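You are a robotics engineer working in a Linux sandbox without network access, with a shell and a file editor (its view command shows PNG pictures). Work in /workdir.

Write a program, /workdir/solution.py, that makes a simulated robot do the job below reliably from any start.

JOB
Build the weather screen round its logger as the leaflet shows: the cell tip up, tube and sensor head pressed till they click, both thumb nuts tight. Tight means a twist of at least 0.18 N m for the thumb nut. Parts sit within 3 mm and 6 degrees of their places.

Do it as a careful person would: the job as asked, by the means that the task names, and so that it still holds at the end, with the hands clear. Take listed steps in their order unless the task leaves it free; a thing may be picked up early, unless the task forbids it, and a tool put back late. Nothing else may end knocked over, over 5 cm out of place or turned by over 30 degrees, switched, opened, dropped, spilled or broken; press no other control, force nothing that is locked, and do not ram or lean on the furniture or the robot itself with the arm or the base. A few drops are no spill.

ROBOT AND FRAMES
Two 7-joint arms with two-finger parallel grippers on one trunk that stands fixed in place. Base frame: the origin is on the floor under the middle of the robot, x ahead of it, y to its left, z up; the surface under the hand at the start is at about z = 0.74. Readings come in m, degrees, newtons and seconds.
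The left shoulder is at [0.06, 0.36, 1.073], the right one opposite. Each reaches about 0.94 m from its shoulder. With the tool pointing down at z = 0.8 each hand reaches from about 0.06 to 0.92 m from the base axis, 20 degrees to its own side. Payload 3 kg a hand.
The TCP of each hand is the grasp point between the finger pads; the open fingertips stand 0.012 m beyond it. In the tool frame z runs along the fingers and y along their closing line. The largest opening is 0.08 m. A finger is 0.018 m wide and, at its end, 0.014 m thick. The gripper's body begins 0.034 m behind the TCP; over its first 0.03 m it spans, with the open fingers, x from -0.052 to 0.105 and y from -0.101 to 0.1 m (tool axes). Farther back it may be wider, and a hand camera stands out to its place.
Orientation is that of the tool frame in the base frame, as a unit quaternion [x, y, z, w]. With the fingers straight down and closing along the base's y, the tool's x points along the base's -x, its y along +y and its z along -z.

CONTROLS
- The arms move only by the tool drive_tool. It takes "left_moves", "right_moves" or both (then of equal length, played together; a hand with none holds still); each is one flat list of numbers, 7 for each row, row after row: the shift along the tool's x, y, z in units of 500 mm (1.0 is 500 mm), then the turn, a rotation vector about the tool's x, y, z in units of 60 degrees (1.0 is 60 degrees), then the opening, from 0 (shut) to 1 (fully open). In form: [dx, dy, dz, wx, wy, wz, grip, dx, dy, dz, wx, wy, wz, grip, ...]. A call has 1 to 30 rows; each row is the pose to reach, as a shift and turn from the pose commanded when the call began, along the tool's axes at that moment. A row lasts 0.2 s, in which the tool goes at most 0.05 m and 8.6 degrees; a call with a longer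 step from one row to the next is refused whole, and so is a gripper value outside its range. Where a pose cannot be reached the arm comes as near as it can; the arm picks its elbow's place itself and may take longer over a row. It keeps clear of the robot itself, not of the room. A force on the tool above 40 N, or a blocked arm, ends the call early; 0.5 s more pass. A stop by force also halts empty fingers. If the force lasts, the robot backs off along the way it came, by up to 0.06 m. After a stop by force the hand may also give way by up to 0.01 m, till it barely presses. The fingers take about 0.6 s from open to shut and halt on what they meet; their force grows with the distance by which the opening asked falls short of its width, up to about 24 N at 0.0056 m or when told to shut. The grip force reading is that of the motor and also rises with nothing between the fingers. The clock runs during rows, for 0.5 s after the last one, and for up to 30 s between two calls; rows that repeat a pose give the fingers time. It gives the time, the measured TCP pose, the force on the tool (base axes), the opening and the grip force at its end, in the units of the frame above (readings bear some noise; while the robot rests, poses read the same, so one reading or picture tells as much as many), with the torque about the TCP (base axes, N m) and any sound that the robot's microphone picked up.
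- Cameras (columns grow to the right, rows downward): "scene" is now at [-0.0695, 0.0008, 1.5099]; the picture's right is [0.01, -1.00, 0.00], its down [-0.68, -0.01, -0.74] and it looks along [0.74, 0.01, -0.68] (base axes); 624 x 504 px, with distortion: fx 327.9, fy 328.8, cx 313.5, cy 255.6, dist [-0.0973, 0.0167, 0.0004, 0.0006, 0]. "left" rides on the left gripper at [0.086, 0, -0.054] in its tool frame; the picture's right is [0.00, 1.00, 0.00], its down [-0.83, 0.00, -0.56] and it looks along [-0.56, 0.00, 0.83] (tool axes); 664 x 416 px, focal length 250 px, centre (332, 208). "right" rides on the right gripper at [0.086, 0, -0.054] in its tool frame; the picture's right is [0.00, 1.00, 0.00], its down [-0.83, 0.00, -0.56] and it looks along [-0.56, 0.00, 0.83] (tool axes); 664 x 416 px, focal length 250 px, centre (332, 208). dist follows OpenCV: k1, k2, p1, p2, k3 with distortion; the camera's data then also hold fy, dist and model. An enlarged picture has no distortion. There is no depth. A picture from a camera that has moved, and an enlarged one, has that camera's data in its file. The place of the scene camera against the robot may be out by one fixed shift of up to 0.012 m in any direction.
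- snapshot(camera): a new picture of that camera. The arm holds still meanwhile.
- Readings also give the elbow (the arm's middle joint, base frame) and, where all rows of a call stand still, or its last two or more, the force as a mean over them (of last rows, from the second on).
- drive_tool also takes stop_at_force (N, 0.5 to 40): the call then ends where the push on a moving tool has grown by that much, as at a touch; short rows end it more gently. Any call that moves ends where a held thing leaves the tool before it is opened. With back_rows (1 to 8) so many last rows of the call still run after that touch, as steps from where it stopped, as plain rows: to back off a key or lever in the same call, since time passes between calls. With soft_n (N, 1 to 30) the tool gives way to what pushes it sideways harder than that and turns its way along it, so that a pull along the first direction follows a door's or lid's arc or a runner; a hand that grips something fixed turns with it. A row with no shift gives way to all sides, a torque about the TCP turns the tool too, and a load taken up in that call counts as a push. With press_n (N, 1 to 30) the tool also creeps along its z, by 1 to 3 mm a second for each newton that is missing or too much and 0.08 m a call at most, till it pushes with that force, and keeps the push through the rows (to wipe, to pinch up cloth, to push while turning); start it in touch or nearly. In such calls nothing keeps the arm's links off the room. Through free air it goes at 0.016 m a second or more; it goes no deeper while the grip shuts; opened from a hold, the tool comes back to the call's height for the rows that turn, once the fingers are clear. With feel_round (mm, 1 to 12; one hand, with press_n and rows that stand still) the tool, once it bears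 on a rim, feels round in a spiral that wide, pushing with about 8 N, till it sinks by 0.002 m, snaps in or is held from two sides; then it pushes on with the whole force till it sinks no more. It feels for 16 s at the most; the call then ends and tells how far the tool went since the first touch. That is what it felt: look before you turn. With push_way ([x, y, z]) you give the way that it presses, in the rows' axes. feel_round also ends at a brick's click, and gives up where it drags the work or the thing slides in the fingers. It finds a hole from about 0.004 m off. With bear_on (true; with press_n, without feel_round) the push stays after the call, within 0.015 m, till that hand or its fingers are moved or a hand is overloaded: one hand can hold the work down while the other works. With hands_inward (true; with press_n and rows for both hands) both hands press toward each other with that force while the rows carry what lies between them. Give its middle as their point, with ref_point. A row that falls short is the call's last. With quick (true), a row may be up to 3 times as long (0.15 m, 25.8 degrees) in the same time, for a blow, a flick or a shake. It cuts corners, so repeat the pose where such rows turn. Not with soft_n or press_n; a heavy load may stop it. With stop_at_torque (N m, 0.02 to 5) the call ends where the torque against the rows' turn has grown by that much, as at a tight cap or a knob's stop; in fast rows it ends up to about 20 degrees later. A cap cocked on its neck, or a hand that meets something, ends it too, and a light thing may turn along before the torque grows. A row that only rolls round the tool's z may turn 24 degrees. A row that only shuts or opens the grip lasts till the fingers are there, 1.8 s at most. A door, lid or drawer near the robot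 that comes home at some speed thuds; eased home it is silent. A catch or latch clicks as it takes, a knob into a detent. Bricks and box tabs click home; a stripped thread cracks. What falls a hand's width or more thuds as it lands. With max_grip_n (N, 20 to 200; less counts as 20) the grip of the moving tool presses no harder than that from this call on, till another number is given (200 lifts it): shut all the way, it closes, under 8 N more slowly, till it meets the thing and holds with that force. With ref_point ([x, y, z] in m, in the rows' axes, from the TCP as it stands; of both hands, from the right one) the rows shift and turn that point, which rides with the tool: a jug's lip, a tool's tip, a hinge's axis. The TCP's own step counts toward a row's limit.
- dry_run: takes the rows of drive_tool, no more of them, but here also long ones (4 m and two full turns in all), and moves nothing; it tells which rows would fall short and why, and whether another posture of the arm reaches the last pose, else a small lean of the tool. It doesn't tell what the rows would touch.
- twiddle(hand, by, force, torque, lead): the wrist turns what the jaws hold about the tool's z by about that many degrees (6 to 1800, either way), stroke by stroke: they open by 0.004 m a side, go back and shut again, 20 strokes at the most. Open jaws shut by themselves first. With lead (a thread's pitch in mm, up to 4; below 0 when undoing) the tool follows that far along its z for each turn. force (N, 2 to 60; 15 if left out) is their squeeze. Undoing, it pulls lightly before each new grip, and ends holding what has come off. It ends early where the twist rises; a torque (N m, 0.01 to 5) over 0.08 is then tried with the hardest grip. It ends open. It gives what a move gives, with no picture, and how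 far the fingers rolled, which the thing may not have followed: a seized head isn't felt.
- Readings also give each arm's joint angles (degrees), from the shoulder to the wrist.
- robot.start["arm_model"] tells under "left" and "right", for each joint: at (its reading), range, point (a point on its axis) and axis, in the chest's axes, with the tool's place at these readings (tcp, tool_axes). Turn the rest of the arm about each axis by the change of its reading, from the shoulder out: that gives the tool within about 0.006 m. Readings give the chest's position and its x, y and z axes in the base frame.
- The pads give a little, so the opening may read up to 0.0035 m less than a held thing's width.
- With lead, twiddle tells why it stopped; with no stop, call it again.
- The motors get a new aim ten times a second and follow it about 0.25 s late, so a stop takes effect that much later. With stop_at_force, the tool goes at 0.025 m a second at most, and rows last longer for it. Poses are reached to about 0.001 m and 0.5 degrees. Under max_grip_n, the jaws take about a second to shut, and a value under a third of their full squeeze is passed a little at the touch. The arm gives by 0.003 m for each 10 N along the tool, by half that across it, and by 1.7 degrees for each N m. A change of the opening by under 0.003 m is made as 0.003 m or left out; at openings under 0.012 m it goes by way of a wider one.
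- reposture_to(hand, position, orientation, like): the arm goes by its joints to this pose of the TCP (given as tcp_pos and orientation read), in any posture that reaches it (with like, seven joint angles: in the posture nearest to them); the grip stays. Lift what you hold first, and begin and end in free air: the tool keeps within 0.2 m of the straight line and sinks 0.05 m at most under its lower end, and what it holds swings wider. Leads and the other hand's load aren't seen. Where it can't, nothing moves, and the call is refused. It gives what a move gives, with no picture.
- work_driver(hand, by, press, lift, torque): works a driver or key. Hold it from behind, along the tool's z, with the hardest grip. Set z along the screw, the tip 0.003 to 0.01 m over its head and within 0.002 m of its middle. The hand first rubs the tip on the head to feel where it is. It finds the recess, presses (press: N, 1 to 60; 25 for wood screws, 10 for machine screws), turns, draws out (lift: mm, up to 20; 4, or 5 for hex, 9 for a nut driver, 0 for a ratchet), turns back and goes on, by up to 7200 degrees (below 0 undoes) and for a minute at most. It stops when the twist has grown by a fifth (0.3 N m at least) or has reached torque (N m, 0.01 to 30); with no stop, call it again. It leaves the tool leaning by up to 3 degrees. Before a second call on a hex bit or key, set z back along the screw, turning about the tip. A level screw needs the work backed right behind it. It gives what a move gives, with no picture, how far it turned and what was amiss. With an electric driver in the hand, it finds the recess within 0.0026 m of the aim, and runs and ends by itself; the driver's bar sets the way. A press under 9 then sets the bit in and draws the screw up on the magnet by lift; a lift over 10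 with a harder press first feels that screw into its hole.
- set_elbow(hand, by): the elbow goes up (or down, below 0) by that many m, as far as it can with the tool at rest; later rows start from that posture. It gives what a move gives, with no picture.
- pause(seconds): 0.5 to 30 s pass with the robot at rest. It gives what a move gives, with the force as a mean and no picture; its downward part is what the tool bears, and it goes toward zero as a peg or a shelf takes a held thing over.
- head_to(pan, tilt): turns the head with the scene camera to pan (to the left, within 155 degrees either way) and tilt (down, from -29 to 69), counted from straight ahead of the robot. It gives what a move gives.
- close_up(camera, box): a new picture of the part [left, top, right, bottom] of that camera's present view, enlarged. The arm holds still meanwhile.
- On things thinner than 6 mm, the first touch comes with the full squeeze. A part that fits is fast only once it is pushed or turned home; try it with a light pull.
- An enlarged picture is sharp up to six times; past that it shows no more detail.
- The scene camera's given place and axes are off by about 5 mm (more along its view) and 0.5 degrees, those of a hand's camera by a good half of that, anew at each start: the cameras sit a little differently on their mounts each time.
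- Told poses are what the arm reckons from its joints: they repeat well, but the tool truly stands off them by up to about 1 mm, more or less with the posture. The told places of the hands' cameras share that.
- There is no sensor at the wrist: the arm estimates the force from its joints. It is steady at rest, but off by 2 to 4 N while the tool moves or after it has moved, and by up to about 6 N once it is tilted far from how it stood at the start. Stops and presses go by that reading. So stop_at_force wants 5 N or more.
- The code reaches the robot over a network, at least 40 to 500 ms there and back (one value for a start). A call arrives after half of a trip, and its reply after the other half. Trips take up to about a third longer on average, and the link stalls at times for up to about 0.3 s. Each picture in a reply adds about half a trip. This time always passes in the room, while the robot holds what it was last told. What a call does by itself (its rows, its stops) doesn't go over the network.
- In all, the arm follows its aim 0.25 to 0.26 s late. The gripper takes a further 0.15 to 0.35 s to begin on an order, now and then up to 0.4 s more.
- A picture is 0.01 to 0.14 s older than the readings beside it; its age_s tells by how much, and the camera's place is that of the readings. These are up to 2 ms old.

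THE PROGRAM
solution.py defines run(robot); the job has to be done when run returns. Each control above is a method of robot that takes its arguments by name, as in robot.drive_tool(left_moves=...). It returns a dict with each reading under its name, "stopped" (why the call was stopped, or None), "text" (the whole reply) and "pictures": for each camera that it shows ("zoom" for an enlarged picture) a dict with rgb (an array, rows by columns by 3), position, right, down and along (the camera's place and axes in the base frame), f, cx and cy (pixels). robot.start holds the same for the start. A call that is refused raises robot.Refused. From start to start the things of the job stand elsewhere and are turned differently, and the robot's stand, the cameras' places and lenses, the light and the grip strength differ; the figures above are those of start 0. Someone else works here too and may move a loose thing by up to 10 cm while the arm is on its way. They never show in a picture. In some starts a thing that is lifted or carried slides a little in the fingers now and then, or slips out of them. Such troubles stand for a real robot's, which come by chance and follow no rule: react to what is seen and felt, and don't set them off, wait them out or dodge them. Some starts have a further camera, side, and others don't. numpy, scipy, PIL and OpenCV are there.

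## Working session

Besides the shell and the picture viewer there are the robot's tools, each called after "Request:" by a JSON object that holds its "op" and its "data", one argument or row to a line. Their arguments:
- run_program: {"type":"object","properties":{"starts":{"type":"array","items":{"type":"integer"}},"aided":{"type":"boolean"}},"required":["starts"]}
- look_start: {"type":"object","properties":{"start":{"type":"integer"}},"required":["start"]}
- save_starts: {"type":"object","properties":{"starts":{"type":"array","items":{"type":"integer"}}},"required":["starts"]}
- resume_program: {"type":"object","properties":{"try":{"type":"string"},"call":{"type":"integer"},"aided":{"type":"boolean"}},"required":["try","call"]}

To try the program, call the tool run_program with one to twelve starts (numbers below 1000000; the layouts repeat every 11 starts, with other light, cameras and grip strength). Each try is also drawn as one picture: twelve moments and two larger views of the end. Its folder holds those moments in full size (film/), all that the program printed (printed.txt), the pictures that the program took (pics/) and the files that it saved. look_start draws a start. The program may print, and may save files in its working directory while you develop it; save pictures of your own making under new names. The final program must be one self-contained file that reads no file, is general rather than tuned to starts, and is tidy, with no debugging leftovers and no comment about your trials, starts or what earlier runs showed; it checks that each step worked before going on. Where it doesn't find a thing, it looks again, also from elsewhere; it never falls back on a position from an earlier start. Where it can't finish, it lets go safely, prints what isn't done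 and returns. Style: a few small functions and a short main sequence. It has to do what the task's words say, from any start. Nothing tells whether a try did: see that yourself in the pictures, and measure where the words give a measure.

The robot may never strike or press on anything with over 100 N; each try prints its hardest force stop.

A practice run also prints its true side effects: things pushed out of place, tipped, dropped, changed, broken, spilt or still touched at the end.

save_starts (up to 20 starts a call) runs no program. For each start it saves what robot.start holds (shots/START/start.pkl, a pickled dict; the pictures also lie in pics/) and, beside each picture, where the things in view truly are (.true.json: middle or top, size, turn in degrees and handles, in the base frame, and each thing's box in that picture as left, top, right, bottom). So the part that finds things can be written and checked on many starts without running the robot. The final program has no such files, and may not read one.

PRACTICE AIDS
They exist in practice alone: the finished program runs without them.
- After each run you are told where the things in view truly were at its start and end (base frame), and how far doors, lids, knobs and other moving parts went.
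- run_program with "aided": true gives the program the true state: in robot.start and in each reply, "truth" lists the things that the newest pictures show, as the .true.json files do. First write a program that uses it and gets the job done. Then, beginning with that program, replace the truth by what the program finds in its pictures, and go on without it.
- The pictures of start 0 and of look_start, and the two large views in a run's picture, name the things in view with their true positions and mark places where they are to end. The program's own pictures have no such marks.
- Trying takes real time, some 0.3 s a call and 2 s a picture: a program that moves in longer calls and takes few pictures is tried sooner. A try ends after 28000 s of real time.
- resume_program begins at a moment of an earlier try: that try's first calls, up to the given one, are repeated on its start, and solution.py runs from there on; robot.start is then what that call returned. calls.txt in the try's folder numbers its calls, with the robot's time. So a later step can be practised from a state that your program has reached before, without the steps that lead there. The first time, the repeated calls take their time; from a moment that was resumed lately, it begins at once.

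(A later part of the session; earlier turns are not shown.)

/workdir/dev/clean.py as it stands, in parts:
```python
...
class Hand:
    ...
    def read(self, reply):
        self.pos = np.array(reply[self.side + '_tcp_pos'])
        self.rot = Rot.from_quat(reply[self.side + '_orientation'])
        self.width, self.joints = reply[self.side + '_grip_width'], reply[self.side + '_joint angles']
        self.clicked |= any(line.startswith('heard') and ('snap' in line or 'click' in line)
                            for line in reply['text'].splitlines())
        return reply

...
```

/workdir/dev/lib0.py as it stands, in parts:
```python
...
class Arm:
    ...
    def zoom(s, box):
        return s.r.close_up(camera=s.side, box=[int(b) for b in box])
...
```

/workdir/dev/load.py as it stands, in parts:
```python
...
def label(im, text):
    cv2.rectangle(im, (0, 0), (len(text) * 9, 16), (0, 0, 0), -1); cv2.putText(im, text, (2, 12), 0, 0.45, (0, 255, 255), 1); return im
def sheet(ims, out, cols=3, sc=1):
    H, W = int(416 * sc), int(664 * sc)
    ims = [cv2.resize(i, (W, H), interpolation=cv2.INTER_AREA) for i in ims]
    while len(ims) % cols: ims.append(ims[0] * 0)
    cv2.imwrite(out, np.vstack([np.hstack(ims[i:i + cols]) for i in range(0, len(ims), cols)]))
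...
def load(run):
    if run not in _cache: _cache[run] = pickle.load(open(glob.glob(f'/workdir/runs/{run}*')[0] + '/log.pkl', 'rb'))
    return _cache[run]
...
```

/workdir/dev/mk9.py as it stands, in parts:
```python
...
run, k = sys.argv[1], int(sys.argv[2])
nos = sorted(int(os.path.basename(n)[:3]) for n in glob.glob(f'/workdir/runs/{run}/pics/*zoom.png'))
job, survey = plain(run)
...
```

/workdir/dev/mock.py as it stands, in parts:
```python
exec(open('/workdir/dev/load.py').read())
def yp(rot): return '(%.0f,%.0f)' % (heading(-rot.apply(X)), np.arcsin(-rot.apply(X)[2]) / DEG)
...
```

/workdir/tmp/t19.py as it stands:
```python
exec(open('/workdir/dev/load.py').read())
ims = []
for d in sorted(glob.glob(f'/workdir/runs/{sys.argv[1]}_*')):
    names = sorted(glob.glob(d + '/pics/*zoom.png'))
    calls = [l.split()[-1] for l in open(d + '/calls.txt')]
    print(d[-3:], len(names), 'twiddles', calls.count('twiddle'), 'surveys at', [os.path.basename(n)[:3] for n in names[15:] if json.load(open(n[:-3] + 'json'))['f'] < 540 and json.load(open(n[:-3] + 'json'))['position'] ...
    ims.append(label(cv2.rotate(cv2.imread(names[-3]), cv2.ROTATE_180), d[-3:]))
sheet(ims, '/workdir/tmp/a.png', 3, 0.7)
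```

Request:
{"op": "run_program", "data": {
  "starts": [222,223,224,225,226,227,228,229,230,231,232,233]
}}

```text
start 222: the program ran to its end; ended at 1186 s after 487 calls; force stops 0; side effects: none; picture: runs/070_start222/film.png
truly, at the start (base frame, m): screen base middle [0.745, -0.023, 0.808], turned -98.0 degrees; louvre ring middle [0.665, 0.161, 0.752], turned -89.0 degrees; louvre ring middle [0.676, 0.346, 0.752], turned -96.0 degrees; louvre ring middle [0.896, 0.171, 0.752], turned -69.0 degrees; louvre ring middle [0.854, 0.384, 0.752], turned -100.0 degrees; screen roof middle [0.85, -0.205, 0.759], turned -106.0 degrees; spacer middle [0.603, -0.189, 0.757], turned -89.0 degrees; spacer middle [0.604, -0.239, 0.757], turned -89.0 degrees; spacer middle [0.605, -0.289, 0.757], turned -89.0 degrees; spacer middle [0.606, -0.339, 0.757], turned -89.0 degrees; spacer middle [0.607, -0.389, 0.757], turned -89.0 degrees; spacer middle [0.653, -0.188, 0.757], turned -89.0 degrees; spacer middle [0.654, -0.238, 0.757], turned -89.0 degrees; spacer middle [0.655, -0.288, 0.757], turned -89.0 degrees; spacer middle [0.656, -0.338, 0.757], turned -89.0 degrees; spacer middle [0.657, -0.388, 0.757], turned -89.0 degrees
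truly, at the end (base frame, m): screen base middle [0.745, -0.024, 0.808], turned -98.0 degrees; louvre ring middle [0.745, -0.024, 0.787], turned -99.0 degrees; louvre ring middle [0.745, -0.024, 0.824], turned -99.0 degrees; louvre ring middle [0.746, -0.023, 0.805], turned -98.0 degrees; louvre ring middle [0.746, -0.024, 0.842], turned -98.0 degrees; screen roof middle [0.746, -0.023, 0.868], turned -98.0 degrees; spacer middle [0.739, -0.066, 0.779], turned -97.0 degrees; spacer middle [0.739, -0.066, 0.797], turned -97.0 degrees; spacer middle [0.751, 0.019, 0.779], turned -97.0 degrees; spacer middle [0.751, 0.019, 0.797], turned -98.0 degrees; spacer middle [0.751, 0.019, 0.816], turned -98.0 degrees; logger cell middle [0.745, -0.023, 0.863], turned -91.0 degrees; logger tube middle [0.745, -0.024, 0.818], turned -92.0 degrees; sensor head middle [0.745, -0.024, 0.869], turned -95.0 degrees; thumb nut middle [0.751, 0.019, 0.882], turned -133.0 degrees; thumb nut middle [0.739, -0.066, 0.882], turned -95.0 degrees
The weather screen is built.

start 223: the program ran to its end; ended at 1220 s after 523 calls; force stops 0; side effects: none; picture: runs/070_start223/film.png
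truly, at the start (base frame, m): screen base middle [0.77, -0.018, 0.808], turned -96.0 degrees; louvre ring middle [0.649, 0.16, 0.752], turned -82.0 degrees; louvre ring middle [0.669, 0.331, 0.752], turned -102.0 degrees; louvre ring middle [0.839, 0.166, 0.752], turned -78.0 degrees; louvre ring middle [0.856, 0.366, 0.752], turned -94.0 degrees; screen roof middle [0.848, -0.204, 0.759], turned -90.0 degrees; spacer middle [0.643, -0.163, 0.757], turned -100.0 degrees; spacer middle [0.634, -0.213, 0.757], turned -100.0 degrees; spacer middle [0.625, -0.262, 0.757], turned -100.0 degrees; spacer middle [0.616, -0.311, 0.757], turned -100.0 degrees; spacer middle [0.607, -0.36, 0.757], turned -100.0 degrees; spacer middle [0.693, -0.172, 0.757], turned -100.0 degrees; spacer middle [0.683, -0.222, 0.757], turned -100.0 degrees; spacer middle [0.674, -0.271, 0.757], turned -100.0 degrees; spacer middle [0.665, -0.32, 0.757], turned -100.0 degrees; spacer middle [0.656, -0.369, 0.757], turned -100.0 degrees
truly, at the end (base frame, m): screen base middle [0.769, -0.017, 0.808], turned -97.0 degrees; louvre ring middle [0.769, -0.017, 0.805], turned -97.0 degrees; louvre ring middle [0.769, -0.017, 0.824], turned -97.0 degrees; louvre ring middle [0.77, -0.017, 0.787], turned -97.0 degrees; louvre ring middle [0.769, -0.017, 0.842], turned -97.0 degrees; screen roof middle [0.77, -0.016, 0.868], turned -97.0 degrees; spacer middle [0.764, -0.06, 0.779], turned -110.0 degrees; spacer middle [0.764, -0.06, 0.797], turned -107.0 degrees; spacer middle [0.764, -0.06, 0.816], turned -106.0 degrees; spacer middle [0.764, -0.06, 0.834], turned -106.0 degrees; spacer middle [0.764, -0.059, 0.853], turned -108.0 degrees; spacer middle [0.775, 0.025, 0.779], turned -107.0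 degrees; spacer middle [0.775, 0.026, 0.797], turned -106.0 degrees; spacer middle [0.775, 0.026, 0.816], turned -106.0 degrees; spacer middle [0.775, 0.026, 0.834], turned -99.0 degrees; spacer middle [0.774, 0.026, 0.853], turned -104.0 degrees
The weather screen is built.

start 224: the program ran to its end; ended at 1086 s after 495 calls; force stops 0; side effects: none; picture: runs/070_start224/film.png
truly, at the start (base frame, m): screen base middle [0.744, -0.012, 0.808], turned -79.0 degrees; louvre ring middle [0.647, 0.179, 0.752], turned -88.0 degrees; louvre ring middle [0.668, 0.364, 0.752], turned -122.0 degrees; louvre ring middle [0.835, 0.158, 0.752], turned -89.0 degrees; louvre ring middle [0.877, 0.33, 0.752], turned -103.0 degrees; screen roof middle [0.846, -0.205, 0.759], turned -105.0 degrees; spacer middle [0.625, -0.188, 0.757], turned -85.0 degrees; spacer middle [0.629, -0.238, 0.757], turned -85.0 degrees; spacer middle [0.634, -0.288, 0.757], turned -85.0 degrees; spacer middle [0.639, -0.337, 0.757], turned -85.0 degrees; spacer middle [0.643, -0.387, 0.757], turned -85.0 degrees; spacer middle [0.675, -0.183, 0.757], turned -85.0 degrees; spacer middle [0.679, -0.233, 0.757], turned -85.0 degrees; spacer middle [0.684, -0.283, 0.757], turned -85.0 degrees; spacer middle [0.688, -0.333, 0.757], turned -85.0 degrees; spacer middle [0.693, -0.383, 0.757], turned -85.0 degrees
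truly, at the end (base frame, m): screen base middle [0.743, -0.012, 0.808], turned -79.0 degrees; louvre ring middle [0.743, -0.012, 0.805], turned -78.0 degrees; louvre ring middle [0.743, -0.012, 0.842], turned -79.0 degrees; louvre ring middle [0.744, -0.012, 0.787], turned -79.0 degrees; louvre ring middle [0.744, -0.012, 0.824], turned -78.0 degrees; screen roof middle [0.743, -0.012, 0.868], turned -78.0 degrees; spacer middle [0.752, -0.054, 0.779], turned -75.0 degrees; spacer middle [0.751, -0.054, 0.797], turned -77.0 degrees; spacer middle [0.752, -0.055, 0.816], turned -75.0 degrees; spacer middle [0.735, 0.03, 0.779], turned -75.0 degrees; spacer middle [0.736, 0.03, 0.797], turned -74.0 degrees; spacer middle [0.735, 0.029, 0.816], turned -75.0 degrees; spacer middle [0.735, 0.029, 0.834], turned -75.0 degrees; logger cell middle [0.743, -0.012, 0.863], turned -73.0 degrees; logger tube middle [0.743, -0.012, 0.818], turned -65.0 degrees; sensor head middle [0.743, -0.012, 0.869], turned -73.0 degrees
The weather screen is built.

start 225: the program ran to its end; ended at 1085 s after 484 calls; force stops 0; side effects: none; picture: runs/070_start225/film.png
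truly, at the start (base frame, m): screen base middle [0.746, -0.009, 0.808], turned -89.0 degrees; louvre ring middle [0.658, 0.167, 0.752], turned -76.0 degrees; louvre ring middle [0.673, 0.339, 0.752], turned -93.0 degrees; louvre ring middle [0.84, 0.164, 0.752], turned -75.0 degrees; louvre ring middle [0.869, 0.375, 0.752], turned -79.0 degrees; screen roof middle [0.791, -0.255, 0.759], turned -90.0 degrees; spacer middle [0.617, -0.209, 0.757], turned -91.0 degrees; spacer middle [0.616, -0.259, 0.757], turned -91.0 degrees; spacer middle [0.615, -0.309, 0.757], turned -91.0 degrees; spacer middle [0.614, -0.359, 0.757], turned -91.0 degrees; spacer middle [0.613, -0.409, 0.757], turned -91.0 degrees; spacer middle [0.667, -0.21, 0.757], turned -91.0 degrees; spacer middle [0.666, -0.26, 0.757], turned -91.0 degrees; spacer middle [0.665, -0.31, 0.757], turned -91.0 degrees; spacer middle [0.664, -0.36, 0.757], turned -91.0 degrees; spacer middle [0.663, -0.41, 0.757], turned -91.0 degrees
truly, at the end (base frame, m): screen base middle [0.746, -0.009, 0.808], turned -90.0 degrees; louvre ring middle [0.746, -0.009, 0.787], turned -89.0 degrees; louvre ring middle [0.745, -0.009, 0.824], turned -89.0 degrees; louvre ring middle [0.746, -0.009, 0.805], turned -89.0 degrees; louvre ring middle [0.746, -0.008, 0.842], turned -89.0 degrees; screen roof middle [0.746, -0.008, 0.868], turned -90.0 degrees; spacer middle [0.746, -0.052, 0.779], turned -89.0 degrees; spacer middle [0.746, -0.052, 0.797], turned -92.0 degrees; spacer middle [0.746, -0.052, 0.816], turned -91.0 degrees; spacer middle [0.746, -0.052, 0.834], turned -91.0 degrees; spacer middle [0.746, 0.034, 0.779], turned -91.0 degrees; spacer middle [0.745, 0.034, 0.797], turned -91.0 degrees; spacer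 middle [0.746, 0.034, 0.816], turned -91.0 degrees; spacer middle [0.745, 0.034, 0.834], turned -92.0 degrees; logger cell middle [0.746, -0.009, 0.863], turned -86.0 degrees; logger tube middle [0.746, -0.009, 0.818], turned -88.0 degrees
The weather screen is built.

start 226: the program ran to its end; ended at 1240 s after 491 calls; force stops 0; side effects: none; picture: runs/070_start226/film.png
truly, at the start (base frame, m): screen base middle [0.788, -0.019, 0.808], turned -79.0 degrees; louvre ring middle [0.667, 0.161, 0.752], turned -80.0 degrees; louvre ring middle [0.666, 0.337, 0.752], turned -98.0 degrees; louvre ring middle [0.845, 0.17, 0.752], turned -70.0 degrees; louvre ring middle [0.826, 0.366, 0.752], turned -83.0 degrees; screen roof middle [0.809, -0.203, 0.759], turned -77.0 degrees; spacer middle [0.607, -0.129, 0.757], turned -88.0 degrees; spacer middle [0.609, -0.179, 0.757], turned -88.0 degrees; spacer middle [0.611, -0.229, 0.757], turned -88.0 degrees; spacer middle [0.613, -0.279, 0.757], turned -88.0 degrees; spacer middle [0.615, -0.329, 0.757], turned -88.0 degrees; spacer middle [0.657, -0.127, 0.757], turned -88.0 degrees; spacer middle [0.659, -0.177, 0.757], turned -88.0 degrees; spacer middle [0.661, -0.227, 0.757], turned -88.0 degrees; spacer middle [0.663, -0.277, 0.757], turned -88.0 degrees; spacer middle [0.665, -0.327, 0.757], turned -88.0 degrees
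truly, at the end (base frame, m): screen base middle [0.789, -0.019, 0.808], turned -79.0 degrees; louvre ring middle [0.789, -0.018, 0.805], turned -79.0 degrees; louvre ring middle [0.789, -0.018, 0.824], turned -79.0 degrees; louvre ring middle [0.789, -0.019, 0.787], turned -79.0 degrees; louvre ring middle [0.788, -0.018, 0.842], turned -80.0 degrees; screen roof middle [0.789, -0.018, 0.868], turned -80.0 degrees; spacer middle [0.781, 0.023, 0.797], turned -77.0 degrees; spacer middle [0.797, -0.06, 0.797], turned -78.0 degrees; spacer middle [0.796, -0.061, 0.816], turned -79.0 degrees; spacer middle [0.781, 0.023, 0.779], turned -94.0 degrees; spacer middle [0.796, -0.061, 0.779], turned -81.0 degrees; spacer middle [0.781, 0.024, 0.816], turned -77.0 degrees; spacer middle [0.781, 0.024, 0.834], turned -79.0 degrees; logger cell middle [0.789, -0.019, 0.863], turned -52.0 degrees; logger tube middle [0.789, -0.019, 0.818], turned -52.0 degrees; sensor head middle [0.789, -0.019, 0.869], turned -69.0 degrees
The weather screen is built.

start 227: the program ran to its end; ended at 1138 s after 490 calls; force stops 0; side effects: none; picture: runs/070_start227/film.png
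truly, at the start (base frame, m): screen base middle [0.746, -0.01, 0.808], turned -84.0 degrees; louvre ring middle [0.675, 0.17, 0.752], turned -82.0 degrees; louvre ring middle [0.688, 0.368, 0.752], turned -90.0 degrees; louvre ring middle [0.845, 0.17, 0.752], turned -70.0 degrees; louvre ring middle [0.851, 0.389, 0.752], turned -76.0 degrees; screen roof middle [0.859, -0.219, 0.759], turned -81.0 degrees; spacer middle [0.656, -0.15, 0.757], turned -97.0 degrees; spacer middle [0.651, -0.199, 0.757], turned -97.0 degrees; spacer middle [0.645, -0.249, 0.757], turned -97.0 degrees; spacer middle [0.639, -0.299, 0.757], turned -97.0 degrees; spacer middle [0.633, -0.348, 0.757], turned -97.0 degrees; spacer middle [0.706, -0.155, 0.757], turned -97.0 degrees; spacer middle [0.7, -0.205, 0.757], turned -97.0 degrees; spacer middle [0.695, -0.255, 0.757], turned -97.0 degrees; spacer middle [0.689, -0.304, 0.757], turned -97.0 degrees; spacer middle [0.683, -0.354, 0.757], turned -97.0 degrees
truly, at the end (base frame, m): screen base middle [0.746, -0.01, 0.808], turned -84.0 degrees; louvre ring middle [0.746, -0.009, 0.787], turned -83.0 degrees; louvre ring middle [0.745, -0.009, 0.824], turned -84.0 degrees; louvre ring middle [0.746, -0.01, 0.805], turned -83.0 degrees; louvre ring middle [0.746, -0.01, 0.842], turned -83.0 degrees; screen roof middle [0.746, -0.009, 0.868], turned -83.0 degrees; spacer middle [0.751, -0.052, 0.779], turned -88.0 degrees; spacer middle [0.75, -0.052, 0.797], turned -89.0 degrees; spacer middle [0.751, -0.052, 0.816], turned -88.0 degrees; spacer middle [0.741, 0.033, 0.779], turned -97.0 degrees; spacer middle [0.741, 0.033, 0.797], turned -89.0 degrees; spacer middle [0.741, 0.033, 0.816], turned -88.0 degrees; thumb nut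 middle [0.741, 0.033, 0.882], turned -146.0 degrees; thumb nut middle [0.75, -0.052, 0.882], turned -153.0 degrees; spacer board middle [0.67, -0.252, 0.747], turned -97.0 degrees; logger board middle [0.844, -0.421, 0.753], turned -102.0 degrees
The weather screen is built.

start 228: the program ran to its end; ended at 1283 s after 503 calls; force stops 0; side effects: none; picture: runs/070_start228/film.png
truly, at the start (base frame, m): screen base middle [0.743, -0.029, 0.808], turned -89.0 degrees; louvre ring middle [0.645, 0.143, 0.752], turned -78.0 degrees; louvre ring middle [0.689, 0.346, 0.752], turned -91.0 degrees; louvre ring middle [0.84, 0.16, 0.752], turned -90.0 degrees; louvre ring middle [0.912, 0.319, 0.752], turned -80.0 degrees; screen roof middle [0.818, -0.226, 0.759], turned -60.0 degrees; spacer middle [0.627, -0.169, 0.757], turned -91.0 degrees; spacer middle [0.626, -0.219, 0.757], turned -91.0 degrees; spacer middle [0.626, -0.269, 0.757], turned -91.0 degrees; spacer middle [0.625, -0.319, 0.757], turned -91.0 degrees; spacer middle [0.625, -0.369, 0.757], turned -91.0 degrees; spacer middle [0.677, -0.17, 0.757], turned -91.0 degrees; spacer middle [0.676, -0.22, 0.757], turned -91.0 degrees; spacer middle [0.676, -0.27, 0.757], turned -91.0 degrees; spacer middle [0.675, -0.32, 0.757], turned -91.0 degrees; spacer middle [0.675, -0.37, 0.757], turned -91.0 degrees
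truly, at the end (base frame, m): screen base middle [0.743, -0.029, 0.808], turned -89.0 degrees; louvre ring middle [0.743, -0.03, 0.787], turned -89.0 degrees; louvre ring middle [0.743, -0.029, 0.824], turned -89.0 degrees; louvre ring middle [0.743, -0.028, 0.805], turned -90.0 degrees; louvre ring middle [0.743, -0.028, 0.842], turned -90.0 degrees; screen roof middle [0.743, -0.028, 0.868], turned -89.0 degrees; spacer middle [0.743, -0.072, 0.779], turned -90.0 degrees; spacer middle [0.743, -0.072, 0.797], turned -91.0 degrees; spacer middle [0.743, -0.072, 0.816], turned -89.0 degrees; spacer middle [0.744, -0.072, 0.834], turned -90.0 degrees; spacer middle [0.743, -0.071, 0.853], turned -90.0 degrees; spacer middle [0.742, 0.014, 0.779], turned -90.0 degrees; spacer middle [0.743, 0.014, 0.797], turned -88.0 degrees; spacer middle [0.742, 0.014, 0.816], turned -108.0 degrees; spacer middle [0.743, 0.014, 0.834], turned -89.0 degrees; spacer middle [0.743, 0.014, 0.853], turned -90.0 degrees
The weather screen is built.

start 229: the program ran to its end; ended at 1049 s after 485 calls; force stops 0; side effects: none; picture: runs/070_start229/film.png
truly, at the start (base frame, m): screen base middle [0.754, -0.026, 0.808], turned -102.0 degrees; louvre ring middle [0.671, 0.173, 0.752], turned -92.0 degrees; louvre ring middle [0.656, 0.35, 0.752], turned -105.0 degrees; louvre ring middle [0.839, 0.171, 0.752], turned -69.0 degrees; louvre ring middle [0.85, 0.378, 0.752], turned -101.0 degrees; screen roof middle [0.913, -0.172, 0.759], turned -89.0 degrees; spacer middle [0.646, -0.2, 0.757], turned -100.0 degrees; spacer middle [0.638, -0.25, 0.757], turned -100.0 degrees; spacer middle [0.63, -0.299, 0.757], turned -100.0 degrees; spacer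 middle [0.621, -0.348, 0.757], turned -100.0 degrees; spacer middle [0.613, -0.398, 0.757], turned -100.0 degrees; spacer middle [0.695, -0.209, 0.757], turned -100.0 degrees; spacer middle [0.687, -0.258, 0.757], turned -100.0 degrees; spacer middle [0.679, -0.307, 0.757], turned -100.0 degrees; spacer middle [0.671, -0.357, 0.757], turned -100.0 degrees; spacer middle [0.662, -0.406, 0.757], turned -100.0 degrees
truly, at the end (base frame, m): screen base middle [0.754, -0.025, 0.808], turned -102.0 degrees; louvre ring middle [0.754, -0.026, 0.805], turned -102.0 degrees; louvre ring middle [0.754, -0.025, 0.824], turned -102.0 degrees; louvre ring middle [0.754, -0.025, 0.787], turned -102.0 degrees; louvre ring middle [0.754, -0.025, 0.842], turned -102.0 degrees; screen roof middle [0.754, -0.025, 0.868], turned -102.0 degrees; spacer middle [0.745, -0.068, 0.779], turned -111.0 degrees; spacer middle [0.745, -0.068, 0.797], turned -112.0 degrees; spacer middle [0.745, -0.068, 0.816], turned -111.0 degrees; spacer middle [0.762, 0.017, 0.779], turned -110.0 degrees; spacer middle [0.763, 0.017, 0.797], turned -111.0 degrees; spacer middle [0.762, 0.016, 0.816], turned -111.0 degrees; logger cell middle [0.754, -0.026, 0.863], turned -97.0 degrees; logger tube middle [0.754, -0.025, 0.818], turned -90.0 degrees; thumb nut middle [0.762, 0.017, 0.882], turned -111.0 degrees; thumb nut middle [0.745, -0.067, 0.882], turned -83.0 degrees
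The weather screen is built.

start 230: the program ran to its end; ended at 1072 s after 487 calls; force stops 0; side effects: none; picture: runs/070_start230/film.png
truly, at the start (base frame, m): screen base middle [0.742, -0.019, 0.808], turned -92.0 degrees; louvre ring middle [0.647, 0.152, 0.752], turned -85.0 degrees; louvre ring middle [0.668, 0.37, 0.752], turned -120.0 degrees; louvre ring middle [0.828, 0.156, 0.752], turned -74.0 degrees; louvre ring middle [0.855, 0.376, 0.752], turned -91.0 degrees; screen roof middle [0.88, -0.247, 0.759], turned -100.0 degrees; spacer middle [0.658, -0.186, 0.757], turned -98.0 degrees; spacer middle [0.651, -0.235, 0.757], turned -98.0 degrees; spacer middle [0.644, -0.285, 0.757], turned -98.0 degrees; spacer middle [0.637, -0.334, 0.757], turned -98.0 degrees; spacer middle [0.63, -0.384, 0.757], turned -98.0 degrees; spacer middle [0.707, -0.193, 0.757], turned -98.0 degrees; spacer middle [0.7, -0.242, 0.757], turned -98.0 degrees; spacer middle [0.693, -0.292, 0.757], turned -98.0 degrees; spacer middle [0.686, -0.341, 0.757], turned -98.0 degrees; spacer middle [0.679, -0.391, 0.757], turned -98.0 degrees
truly, at the end (base frame, m): screen base middle [0.742, -0.019, 0.808], turned -92.0 degrees; louvre ring middle [0.743, -0.018, 0.805], turned -92.0 degrees; louvre ring middle [0.743, -0.019, 0.824], turned -92.0 degrees; louvre ring middle [0.742, -0.019, 0.787], turned -91.0 degrees; louvre ring middle [0.742, -0.018, 0.842], turned -92.0 degrees; screen roof middle [0.743, -0.018, 0.868], turned -93.0 degrees; spacer middle [0.741, -0.062, 0.779], turned -96.0 degrees; spacer middle [0.741, -0.061, 0.797], turned -99.0 degrees; spacer middle [0.741, -0.062, 0.816], turned -98.0 degrees; spacer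 middle [0.744, 0.024, 0.779], turned -100.0 degrees; spacer middle [0.744, 0.024, 0.797], turned -96.0 degrees; spacer middle [0.744, 0.025, 0.816], turned -99.0 degrees; logger cell middle [0.742, -0.018, 0.863], turned -92.0 degrees; logger tube middle [0.742, -0.019, 0.818], turned -92.0 degrees; thumb nut middle [0.744, 0.024, 0.882], turned -124.0 degrees; thumb nut middle [0.741, -0.062, 0.882], turned -149.0 degrees
The weather screen is built.

start 231: the program ran to its end; ended at 1495 s after 564 calls; force stops 0; side effects: none; picture: runs/070_start231/film.png
truly, at the start (base frame, m): screen base middle [0.764, -0.023, 0.808], turned -74.0 degrees; louvre ring middle [0.648, 0.175, 0.752], turned -85.0 degrees; louvre ring middle [0.671, 0.38, 0.752], turned -109.0 degrees; louvre ring middle [0.82, 0.162, 0.752], turned -72.0 degrees; louvre ring middle [0.86, 0.354, 0.752], turned -105.0 degrees; screen roof middle [0.806, -0.226, 0.759], turned -79.0 degrees; spacer middle [0.603, -0.176, 0.757], turned -87.0 degrees; spacer middle [0.606, -0.226, 0.757], turned -87.0 degrees; spacer middle [0.61, -0.276, 0.757], turned -87.0 degrees; spacer middle [0.613, -0.326, 0.757], turned -87.0 degrees; spacer middle [0.616, -0.375, 0.757], turned -87.0 degrees; spacer middle [0.653, -0.173, 0.757], turned -87.0 degrees; spacer middle [0.656, -0.223, 0.757], turned -87.0 degrees; spacer middle [0.659, -0.273, 0.757], turned -87.0 degrees; spacer middle [0.662, -0.323, 0.757], turned -87.0 degrees; spacer middle [0.665, -0.372, 0.757], turned -87.0 degrees
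truly, at the end (base frame, m): screen base middle [0.764, -0.023, 0.808], turned -75.0 degrees; louvre ring middle [0.764, -0.022, 0.805], turned -74.0 degrees; louvre ring middle [0.764, -0.022, 0.842], turned -74.0 degrees; louvre ring middle [0.764, -0.023, 0.787], turned -74.0 degrees; louvre ring middle [0.764, -0.023, 0.824], turned -75.0 degrees; screen roof middle [0.764, -0.022, 0.868], turned -75.0 degrees; spacer middle [0.775, -0.064, 0.779], turned -73.0 degrees; spacer middle [0.775, -0.064, 0.797], turned -76.0 degrees; spacer middle [0.752, 0.019, 0.779], turned -88.0 degrees; spacer middle [0.753, 0.018, 0.797], turned -73.0 degrees; spacer middle [0.752, 0.019, 0.816], turned -74.0 degrees; logger tube middle [0.764, -0.023, 0.818], turned -71.0 degrees; thumb nut middle [0.752, 0.019, 0.882], turned -130.0 degrees; thumb nut middle [0.775, -0.064, 0.882], turned -152.0 degrees; spacer board middle [0.634, -0.274, 0.747], turned -87.0 degrees; logger board middle [0.825, -0.385, 0.753], turned -85.0 degrees
The weather screen is built.

start 232: the program ran to its end; ended at 1141 s after 486 calls; force stops 0; side effects: none; picture: runs/070_start232/film.png
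truly, at the start (base frame, m): screen base middle [0.779, -0.007, 0.808], turned -94.0 degrees; louvre ring middle [0.675, 0.17, 0.752], turned -82.0 degrees; louvre ring middle [0.659, 0.364, 0.752], turned -94.0 degrees; louvre ring middle [0.866, 0.174, 0.752], turned -73.0 degrees; louvre ring middle [0.826, 0.351, 0.752], turned -78.0 degrees; screen roof middle [0.807, -0.198, 0.759], turned -79.0 degrees; spacer middle [0.634, -0.134, 0.757], turned -94.0 degrees; spacer middle [0.63, -0.184, 0.757], turned -94.0 degrees; spacer middle [0.626, -0.234, 0.757], turned -94.0 degrees; spacer middle [0.622, -0.283, 0.757], turned -94.0 degrees; spacer middle [0.618, -0.333, 0.757], turned -94.0 degrees; spacer middle [0.683, -0.138, 0.757], turned -94.0 degrees; spacer middle [0.68, -0.188, 0.757], turned -94.0 degrees; spacer middle [0.676, -0.237, 0.757], turned -94.0 degrees; spacer middle [0.672, -0.287, 0.757], turned -94.0 degrees; spacer middle [0.668, -0.337, 0.757], turned -94.0 degrees
truly, at the end (base frame, m): screen base middle [0.779, -0.006, 0.808], turned -94.0 degrees; louvre ring middle [0.779, -0.007, 0.805], turned -94.0 degrees; louvre ring middle [0.779, -0.007, 0.842], turned -95.0 degrees; louvre ring middle [0.779, -0.006, 0.787], turned -94.0 degrees; louvre ring middle [0.779, -0.006, 0.824], turned -95.0 degrees; screen roof middle [0.779, -0.006, 0.868], turned -95.0 degrees; spacer middle [0.775, -0.049, 0.779], turned -97.0 degrees; spacer middle [0.775, -0.049, 0.797], turned -97.0 degrees; spacer middle [0.776, -0.049, 0.816], turned -97.0 degrees; spacer middle [0.775, -0.049, 0.834], turned -96.0 degrees; spacer middle [0.782, 0.037, 0.779], turned -110.0 degrees; spacer middle [0.782, 0.036, 0.797], turned -97.0 degrees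; spacer middle [0.782, 0.036, 0.816], turned -99.0 degrees; spacer middle [0.782, 0.036, 0.834], turned -97.0 degrees; spacer middle [0.782, 0.037, 0.853], turned -97.0 degrees; logger cell middle [0.779, -0.006, 0.863], turned -117.0 degrees
The weather screen is built.

start 233: the program ran to its end; ended at 1214 s after 488 calls; force stops 0; side effects: none; picture: runs/070_start233/film.png
truly, at the start (base frame, m): screen base middle [0.745, -0.023, 0.808], turned -98.0 degrees; louvre ring middle [0.665, 0.161, 0.752], turned -89.0 degrees; louvre ring middle [0.676, 0.346, 0.752], turned -96.0 degrees; louvre ring middle [0.896, 0.171, 0.752], turned -69.0 degrees; louvre ring middle [0.854, 0.384, 0.752], turned -100.0 degrees; screen roof middle [0.85, -0.205, 0.759], turned -106.0 degrees; spacer middle [0.603, -0.189, 0.757], turned -89.0 degrees; spacer middle [0.604, -0.239, 0.757], turned -89.0 degrees; spacer middle [0.605, -0.289, 0.757], turned -89.0 degrees; spacer middle [0.606, -0.339, 0.757], turned -89.0 degrees; spacer middle [0.607, -0.389, 0.757], turned -89.0 degrees; spacer middle [0.653, -0.188, 0.757], turned -89.0 degrees; spacer middle [0.654, -0.238, 0.757], turned -89.0 degrees; spacer middle [0.655, -0.288, 0.757], turned -89.0 degrees; spacer middle [0.656, -0.338, 0.757], turned -89.0 degrees; spacer middle [0.657, -0.388, 0.757], turned -89.0 degrees
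truly, at the end (base frame, m): screen base middle [0.745, -0.023, 0.808], turned -98.0 degrees; louvre ring middle [0.746, -0.024, 0.787], turned -98.0 degrees; louvre ring middle [0.745, -0.023, 0.824], turned -98.0 degrees; louvre ring middle [0.745, -0.023, 0.805], turned -97.0 degrees; louvre ring middle [0.745, -0.024, 0.842], turned -98.0 degrees; screen roof middle [0.745, -0.022, 0.868], turned -99.0 degrees; spacer middle [0.739, -0.065, 0.779], turned -97.0 degrees; spacer middle [0.739, -0.065, 0.797], turned -98.0 degrees; spacer middle [0.739, -0.066, 0.816], turned -96.0 degrees; spacer middle [0.751, 0.019, 0.779], turned -98.0 degrees; spacer middle [0.751, 0.019, 0.797], turned -97.0 degrees; spacer middle [0.751, 0.019, 0.816], turned -94.0 degrees; spacer middle [0.751, 0.019, 0.834], turned -98.0 degrees; logger cell middle [0.745, -0.023, 0.863], turned -90.0 degrees; logger tube middle [0.745, -0.023, 0.818], turned -91.0 degrees; sensor head middle [0.745, -0.023, 0.869], turned -91.0 degrees
The weather screen is built.
```

```bash
cd /workdir; python tmp/t19.py 070 | cut -c1-170
```

```text
222 115 twiddles 10 surveys at []
223 128 twiddles 10 surveys at ['190', '193', '197', '200']
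224 119 twiddles 10 surveys at []
225 115 twiddles 10 surveys at []
226 117 twiddles 10 surveys at []
227 115 twiddles 10 surveys at []
228 119 twiddles 10 surveys at ['184']
229 115 twiddles 10 surveys at []
230 117 twiddles 10 surveys at []
231 143 twiddles 10 surveys at ['126', '129', '133', '136', '363', '367', '371', '374']
232 113 twiddles 10 surveys at []
233 115 twiddles 10 surveys at []
```

View /workdir/tmp/a.png

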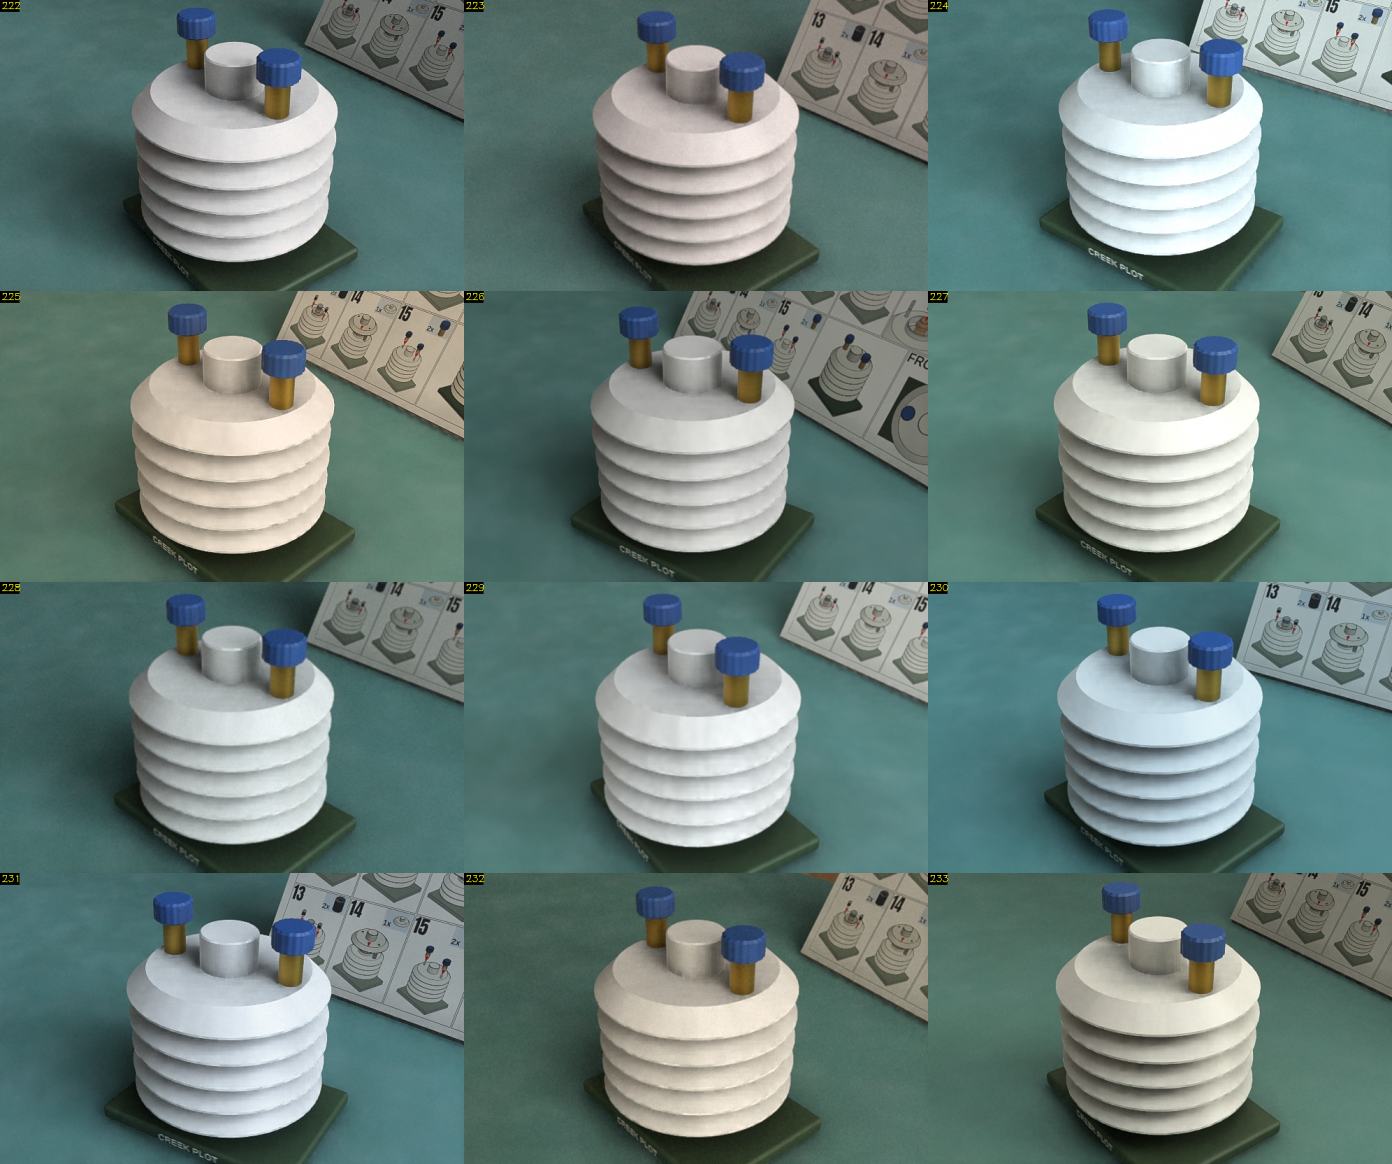

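```bash
cd /workdir && cat > tmp/t45.py <<'E'
exec(open('/workdir/dev/load.py').read())
ims = []
for run, no, picks in [('070_start223', 190, (-5, -4, -3, -2, 0, 2, 3, 8)), ('070_start228', 184, (-2, -1, 0, 1)), ('070_start231', 126, (-4, -3, -2, 2, 3, 8)), ('070_start231', 363, (-4, -3, -2, 1, 3, 8))]:
    names = sorted(glob.glob(f'/workdir/runs/{run}/pics/*zoom.png')); k = [int(os.path.basename(n)[:3]) for n in names].index(no)
    ims += [label(cv2.rotate(cv2.imread(names[k + p]), cv2.ROTATE_180), run[-3:] + '/' + os.path.basename(names[k + p])[:3]) for p in picks]
sheet(ims, '/workdir/tmp/a.png', 4, 0.52)
ims = []
for d in sorted(glob.glob('/workdir/runs/070_*')):
    names = sorted(glob.glob(d + '/pics/*zoom.png'))[60:]; hits = []
    for n in names:
        im = np.log(cv2.GaussianBlur(cv2.imread(n), (0, 0), 1.5).astype(np.float32) + 10)
        violet = ((im[..., 2] - im[..., 1] > 0.1) & (im[..., 0] - im[..., 1] > 0.15) & (im[..., 0] + im[..., 2] - 2 * im[..., 1] > 0.38)).sum()
        if violet > 150: hits.append(n)
    ims.append(label(cv2.rotate(cv2.imread(hits[min(range(len(hits)), key=lambda i: abs(i - (len(hits) - 3)))]), cv2.ROTATE_180), d[-3:] + ' %d' % len(hits)))
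sheet(ims, '/workdir/tmp/b.png', 4, 0.55)
E
python tmp/t45.py
```

```text
(no output)
```

View /workdir/tmp/a.png

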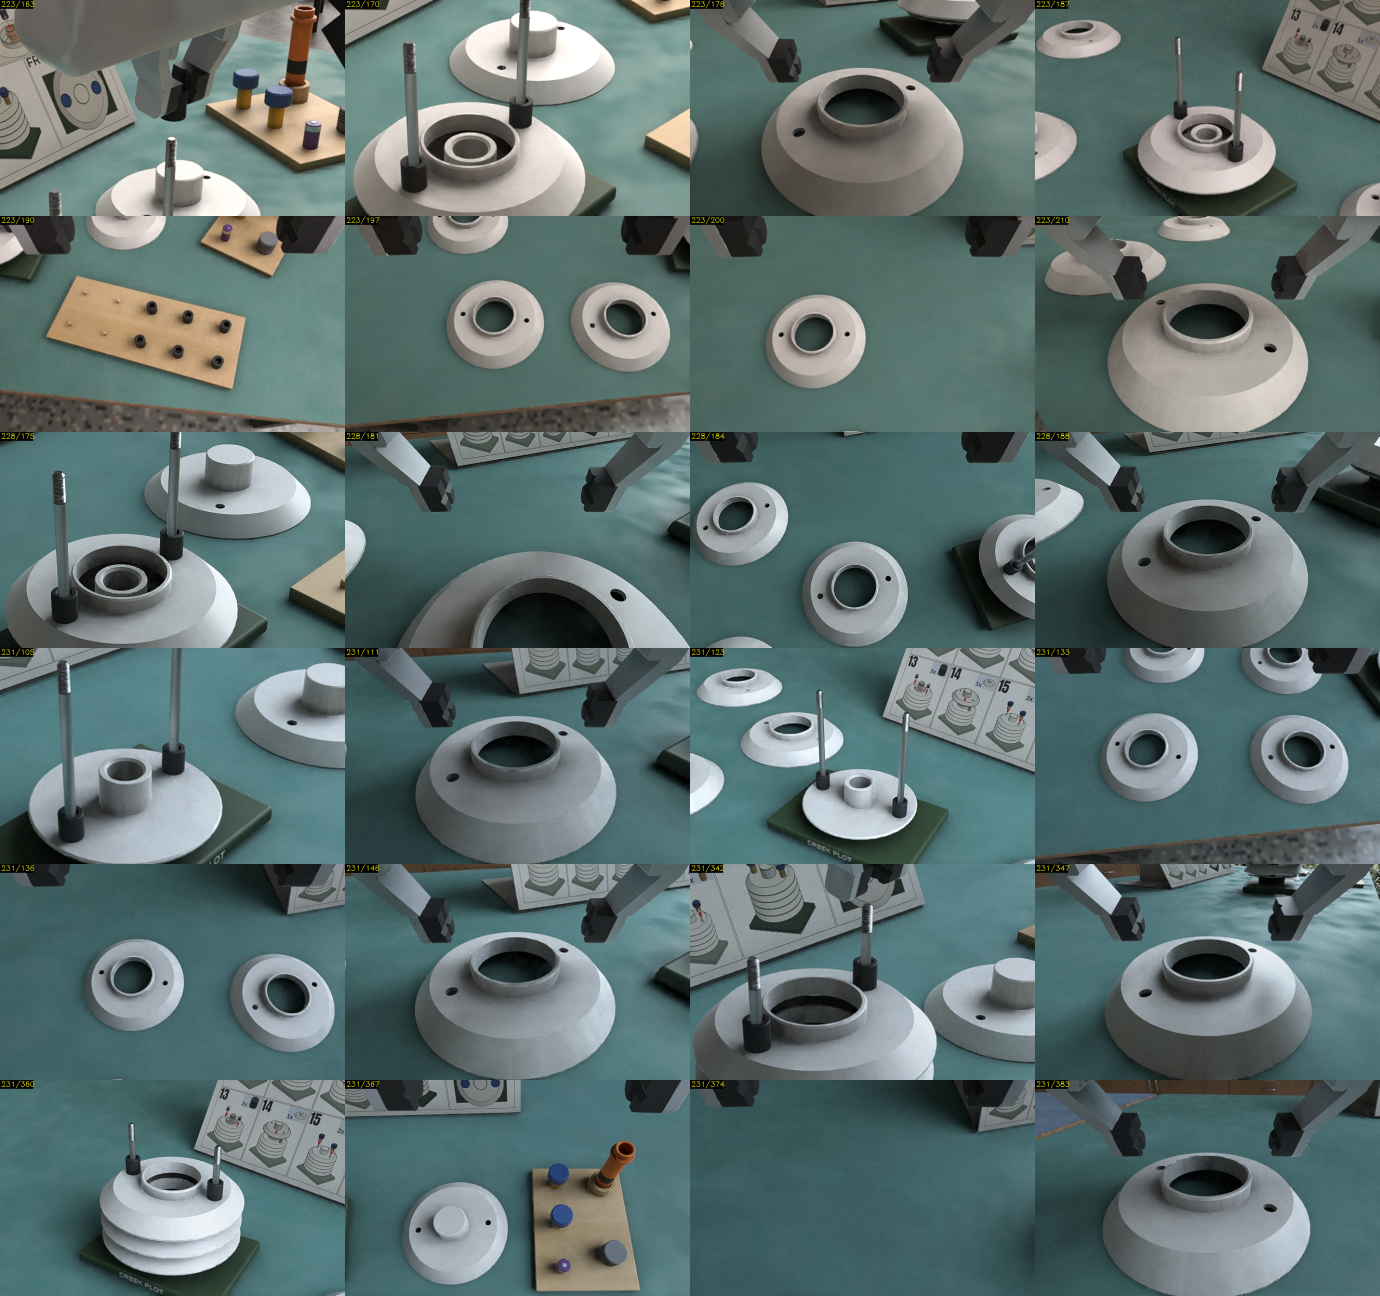

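View /workdir/tmp/b.png

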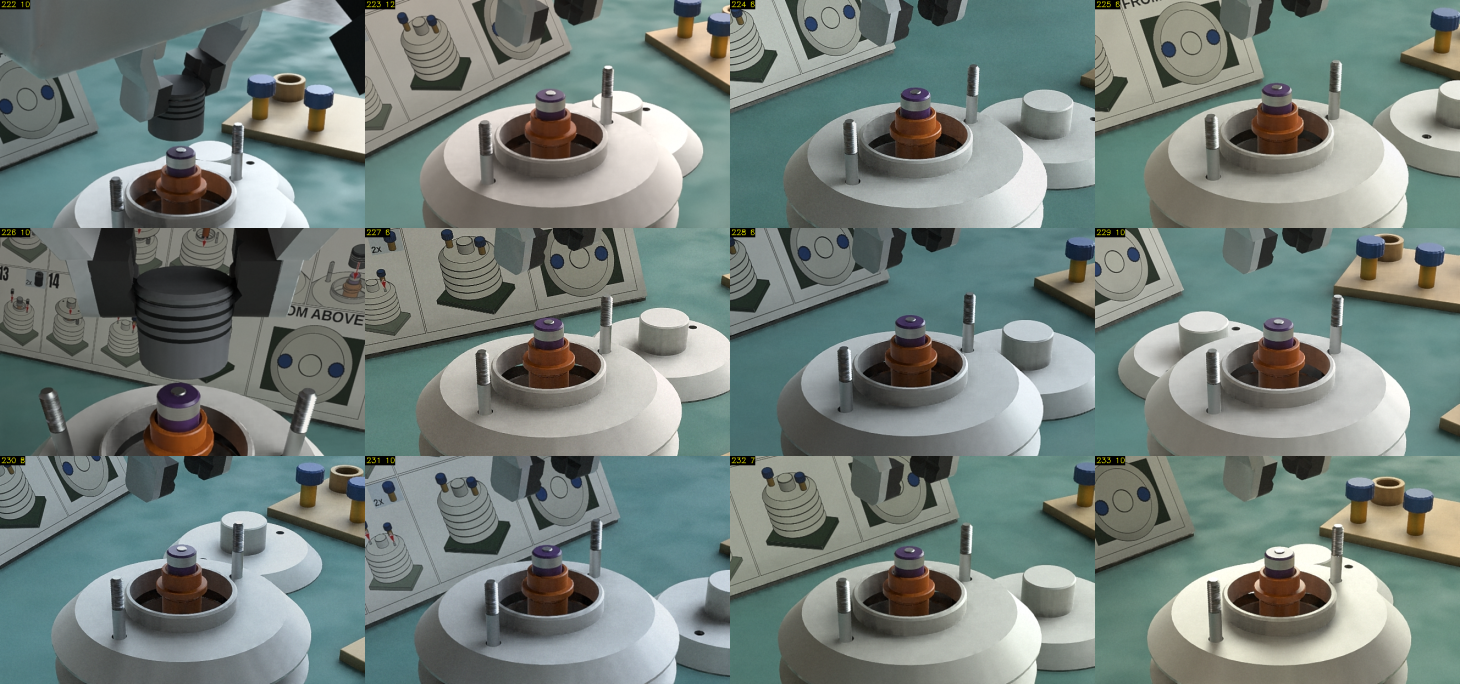

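```bash
cd /workdir && cmp solution.py runs/070_start233/solution.py && echo same && tail -14 solution.py
```

```text
same


def run(robot):
    job = Job(robot)
    to_do = [(job.fit, step) for step in LEAFLET] + [(job.tighten, step) for step in TIGHT_NUTS]
    try:
        job.persist(job.get_ready)
        while to_do:
            job.persist(partial(job.do, *to_do[0]))
            del to_do[0]
        print('The weather screen is built.')
    except job.troubles as trouble:
        print(f'Stopped: {trouble}. Not done:', ', '.join(f'{action.__name__} {step.kind}' for action, step in to_do))
    job.stand_clear()
```

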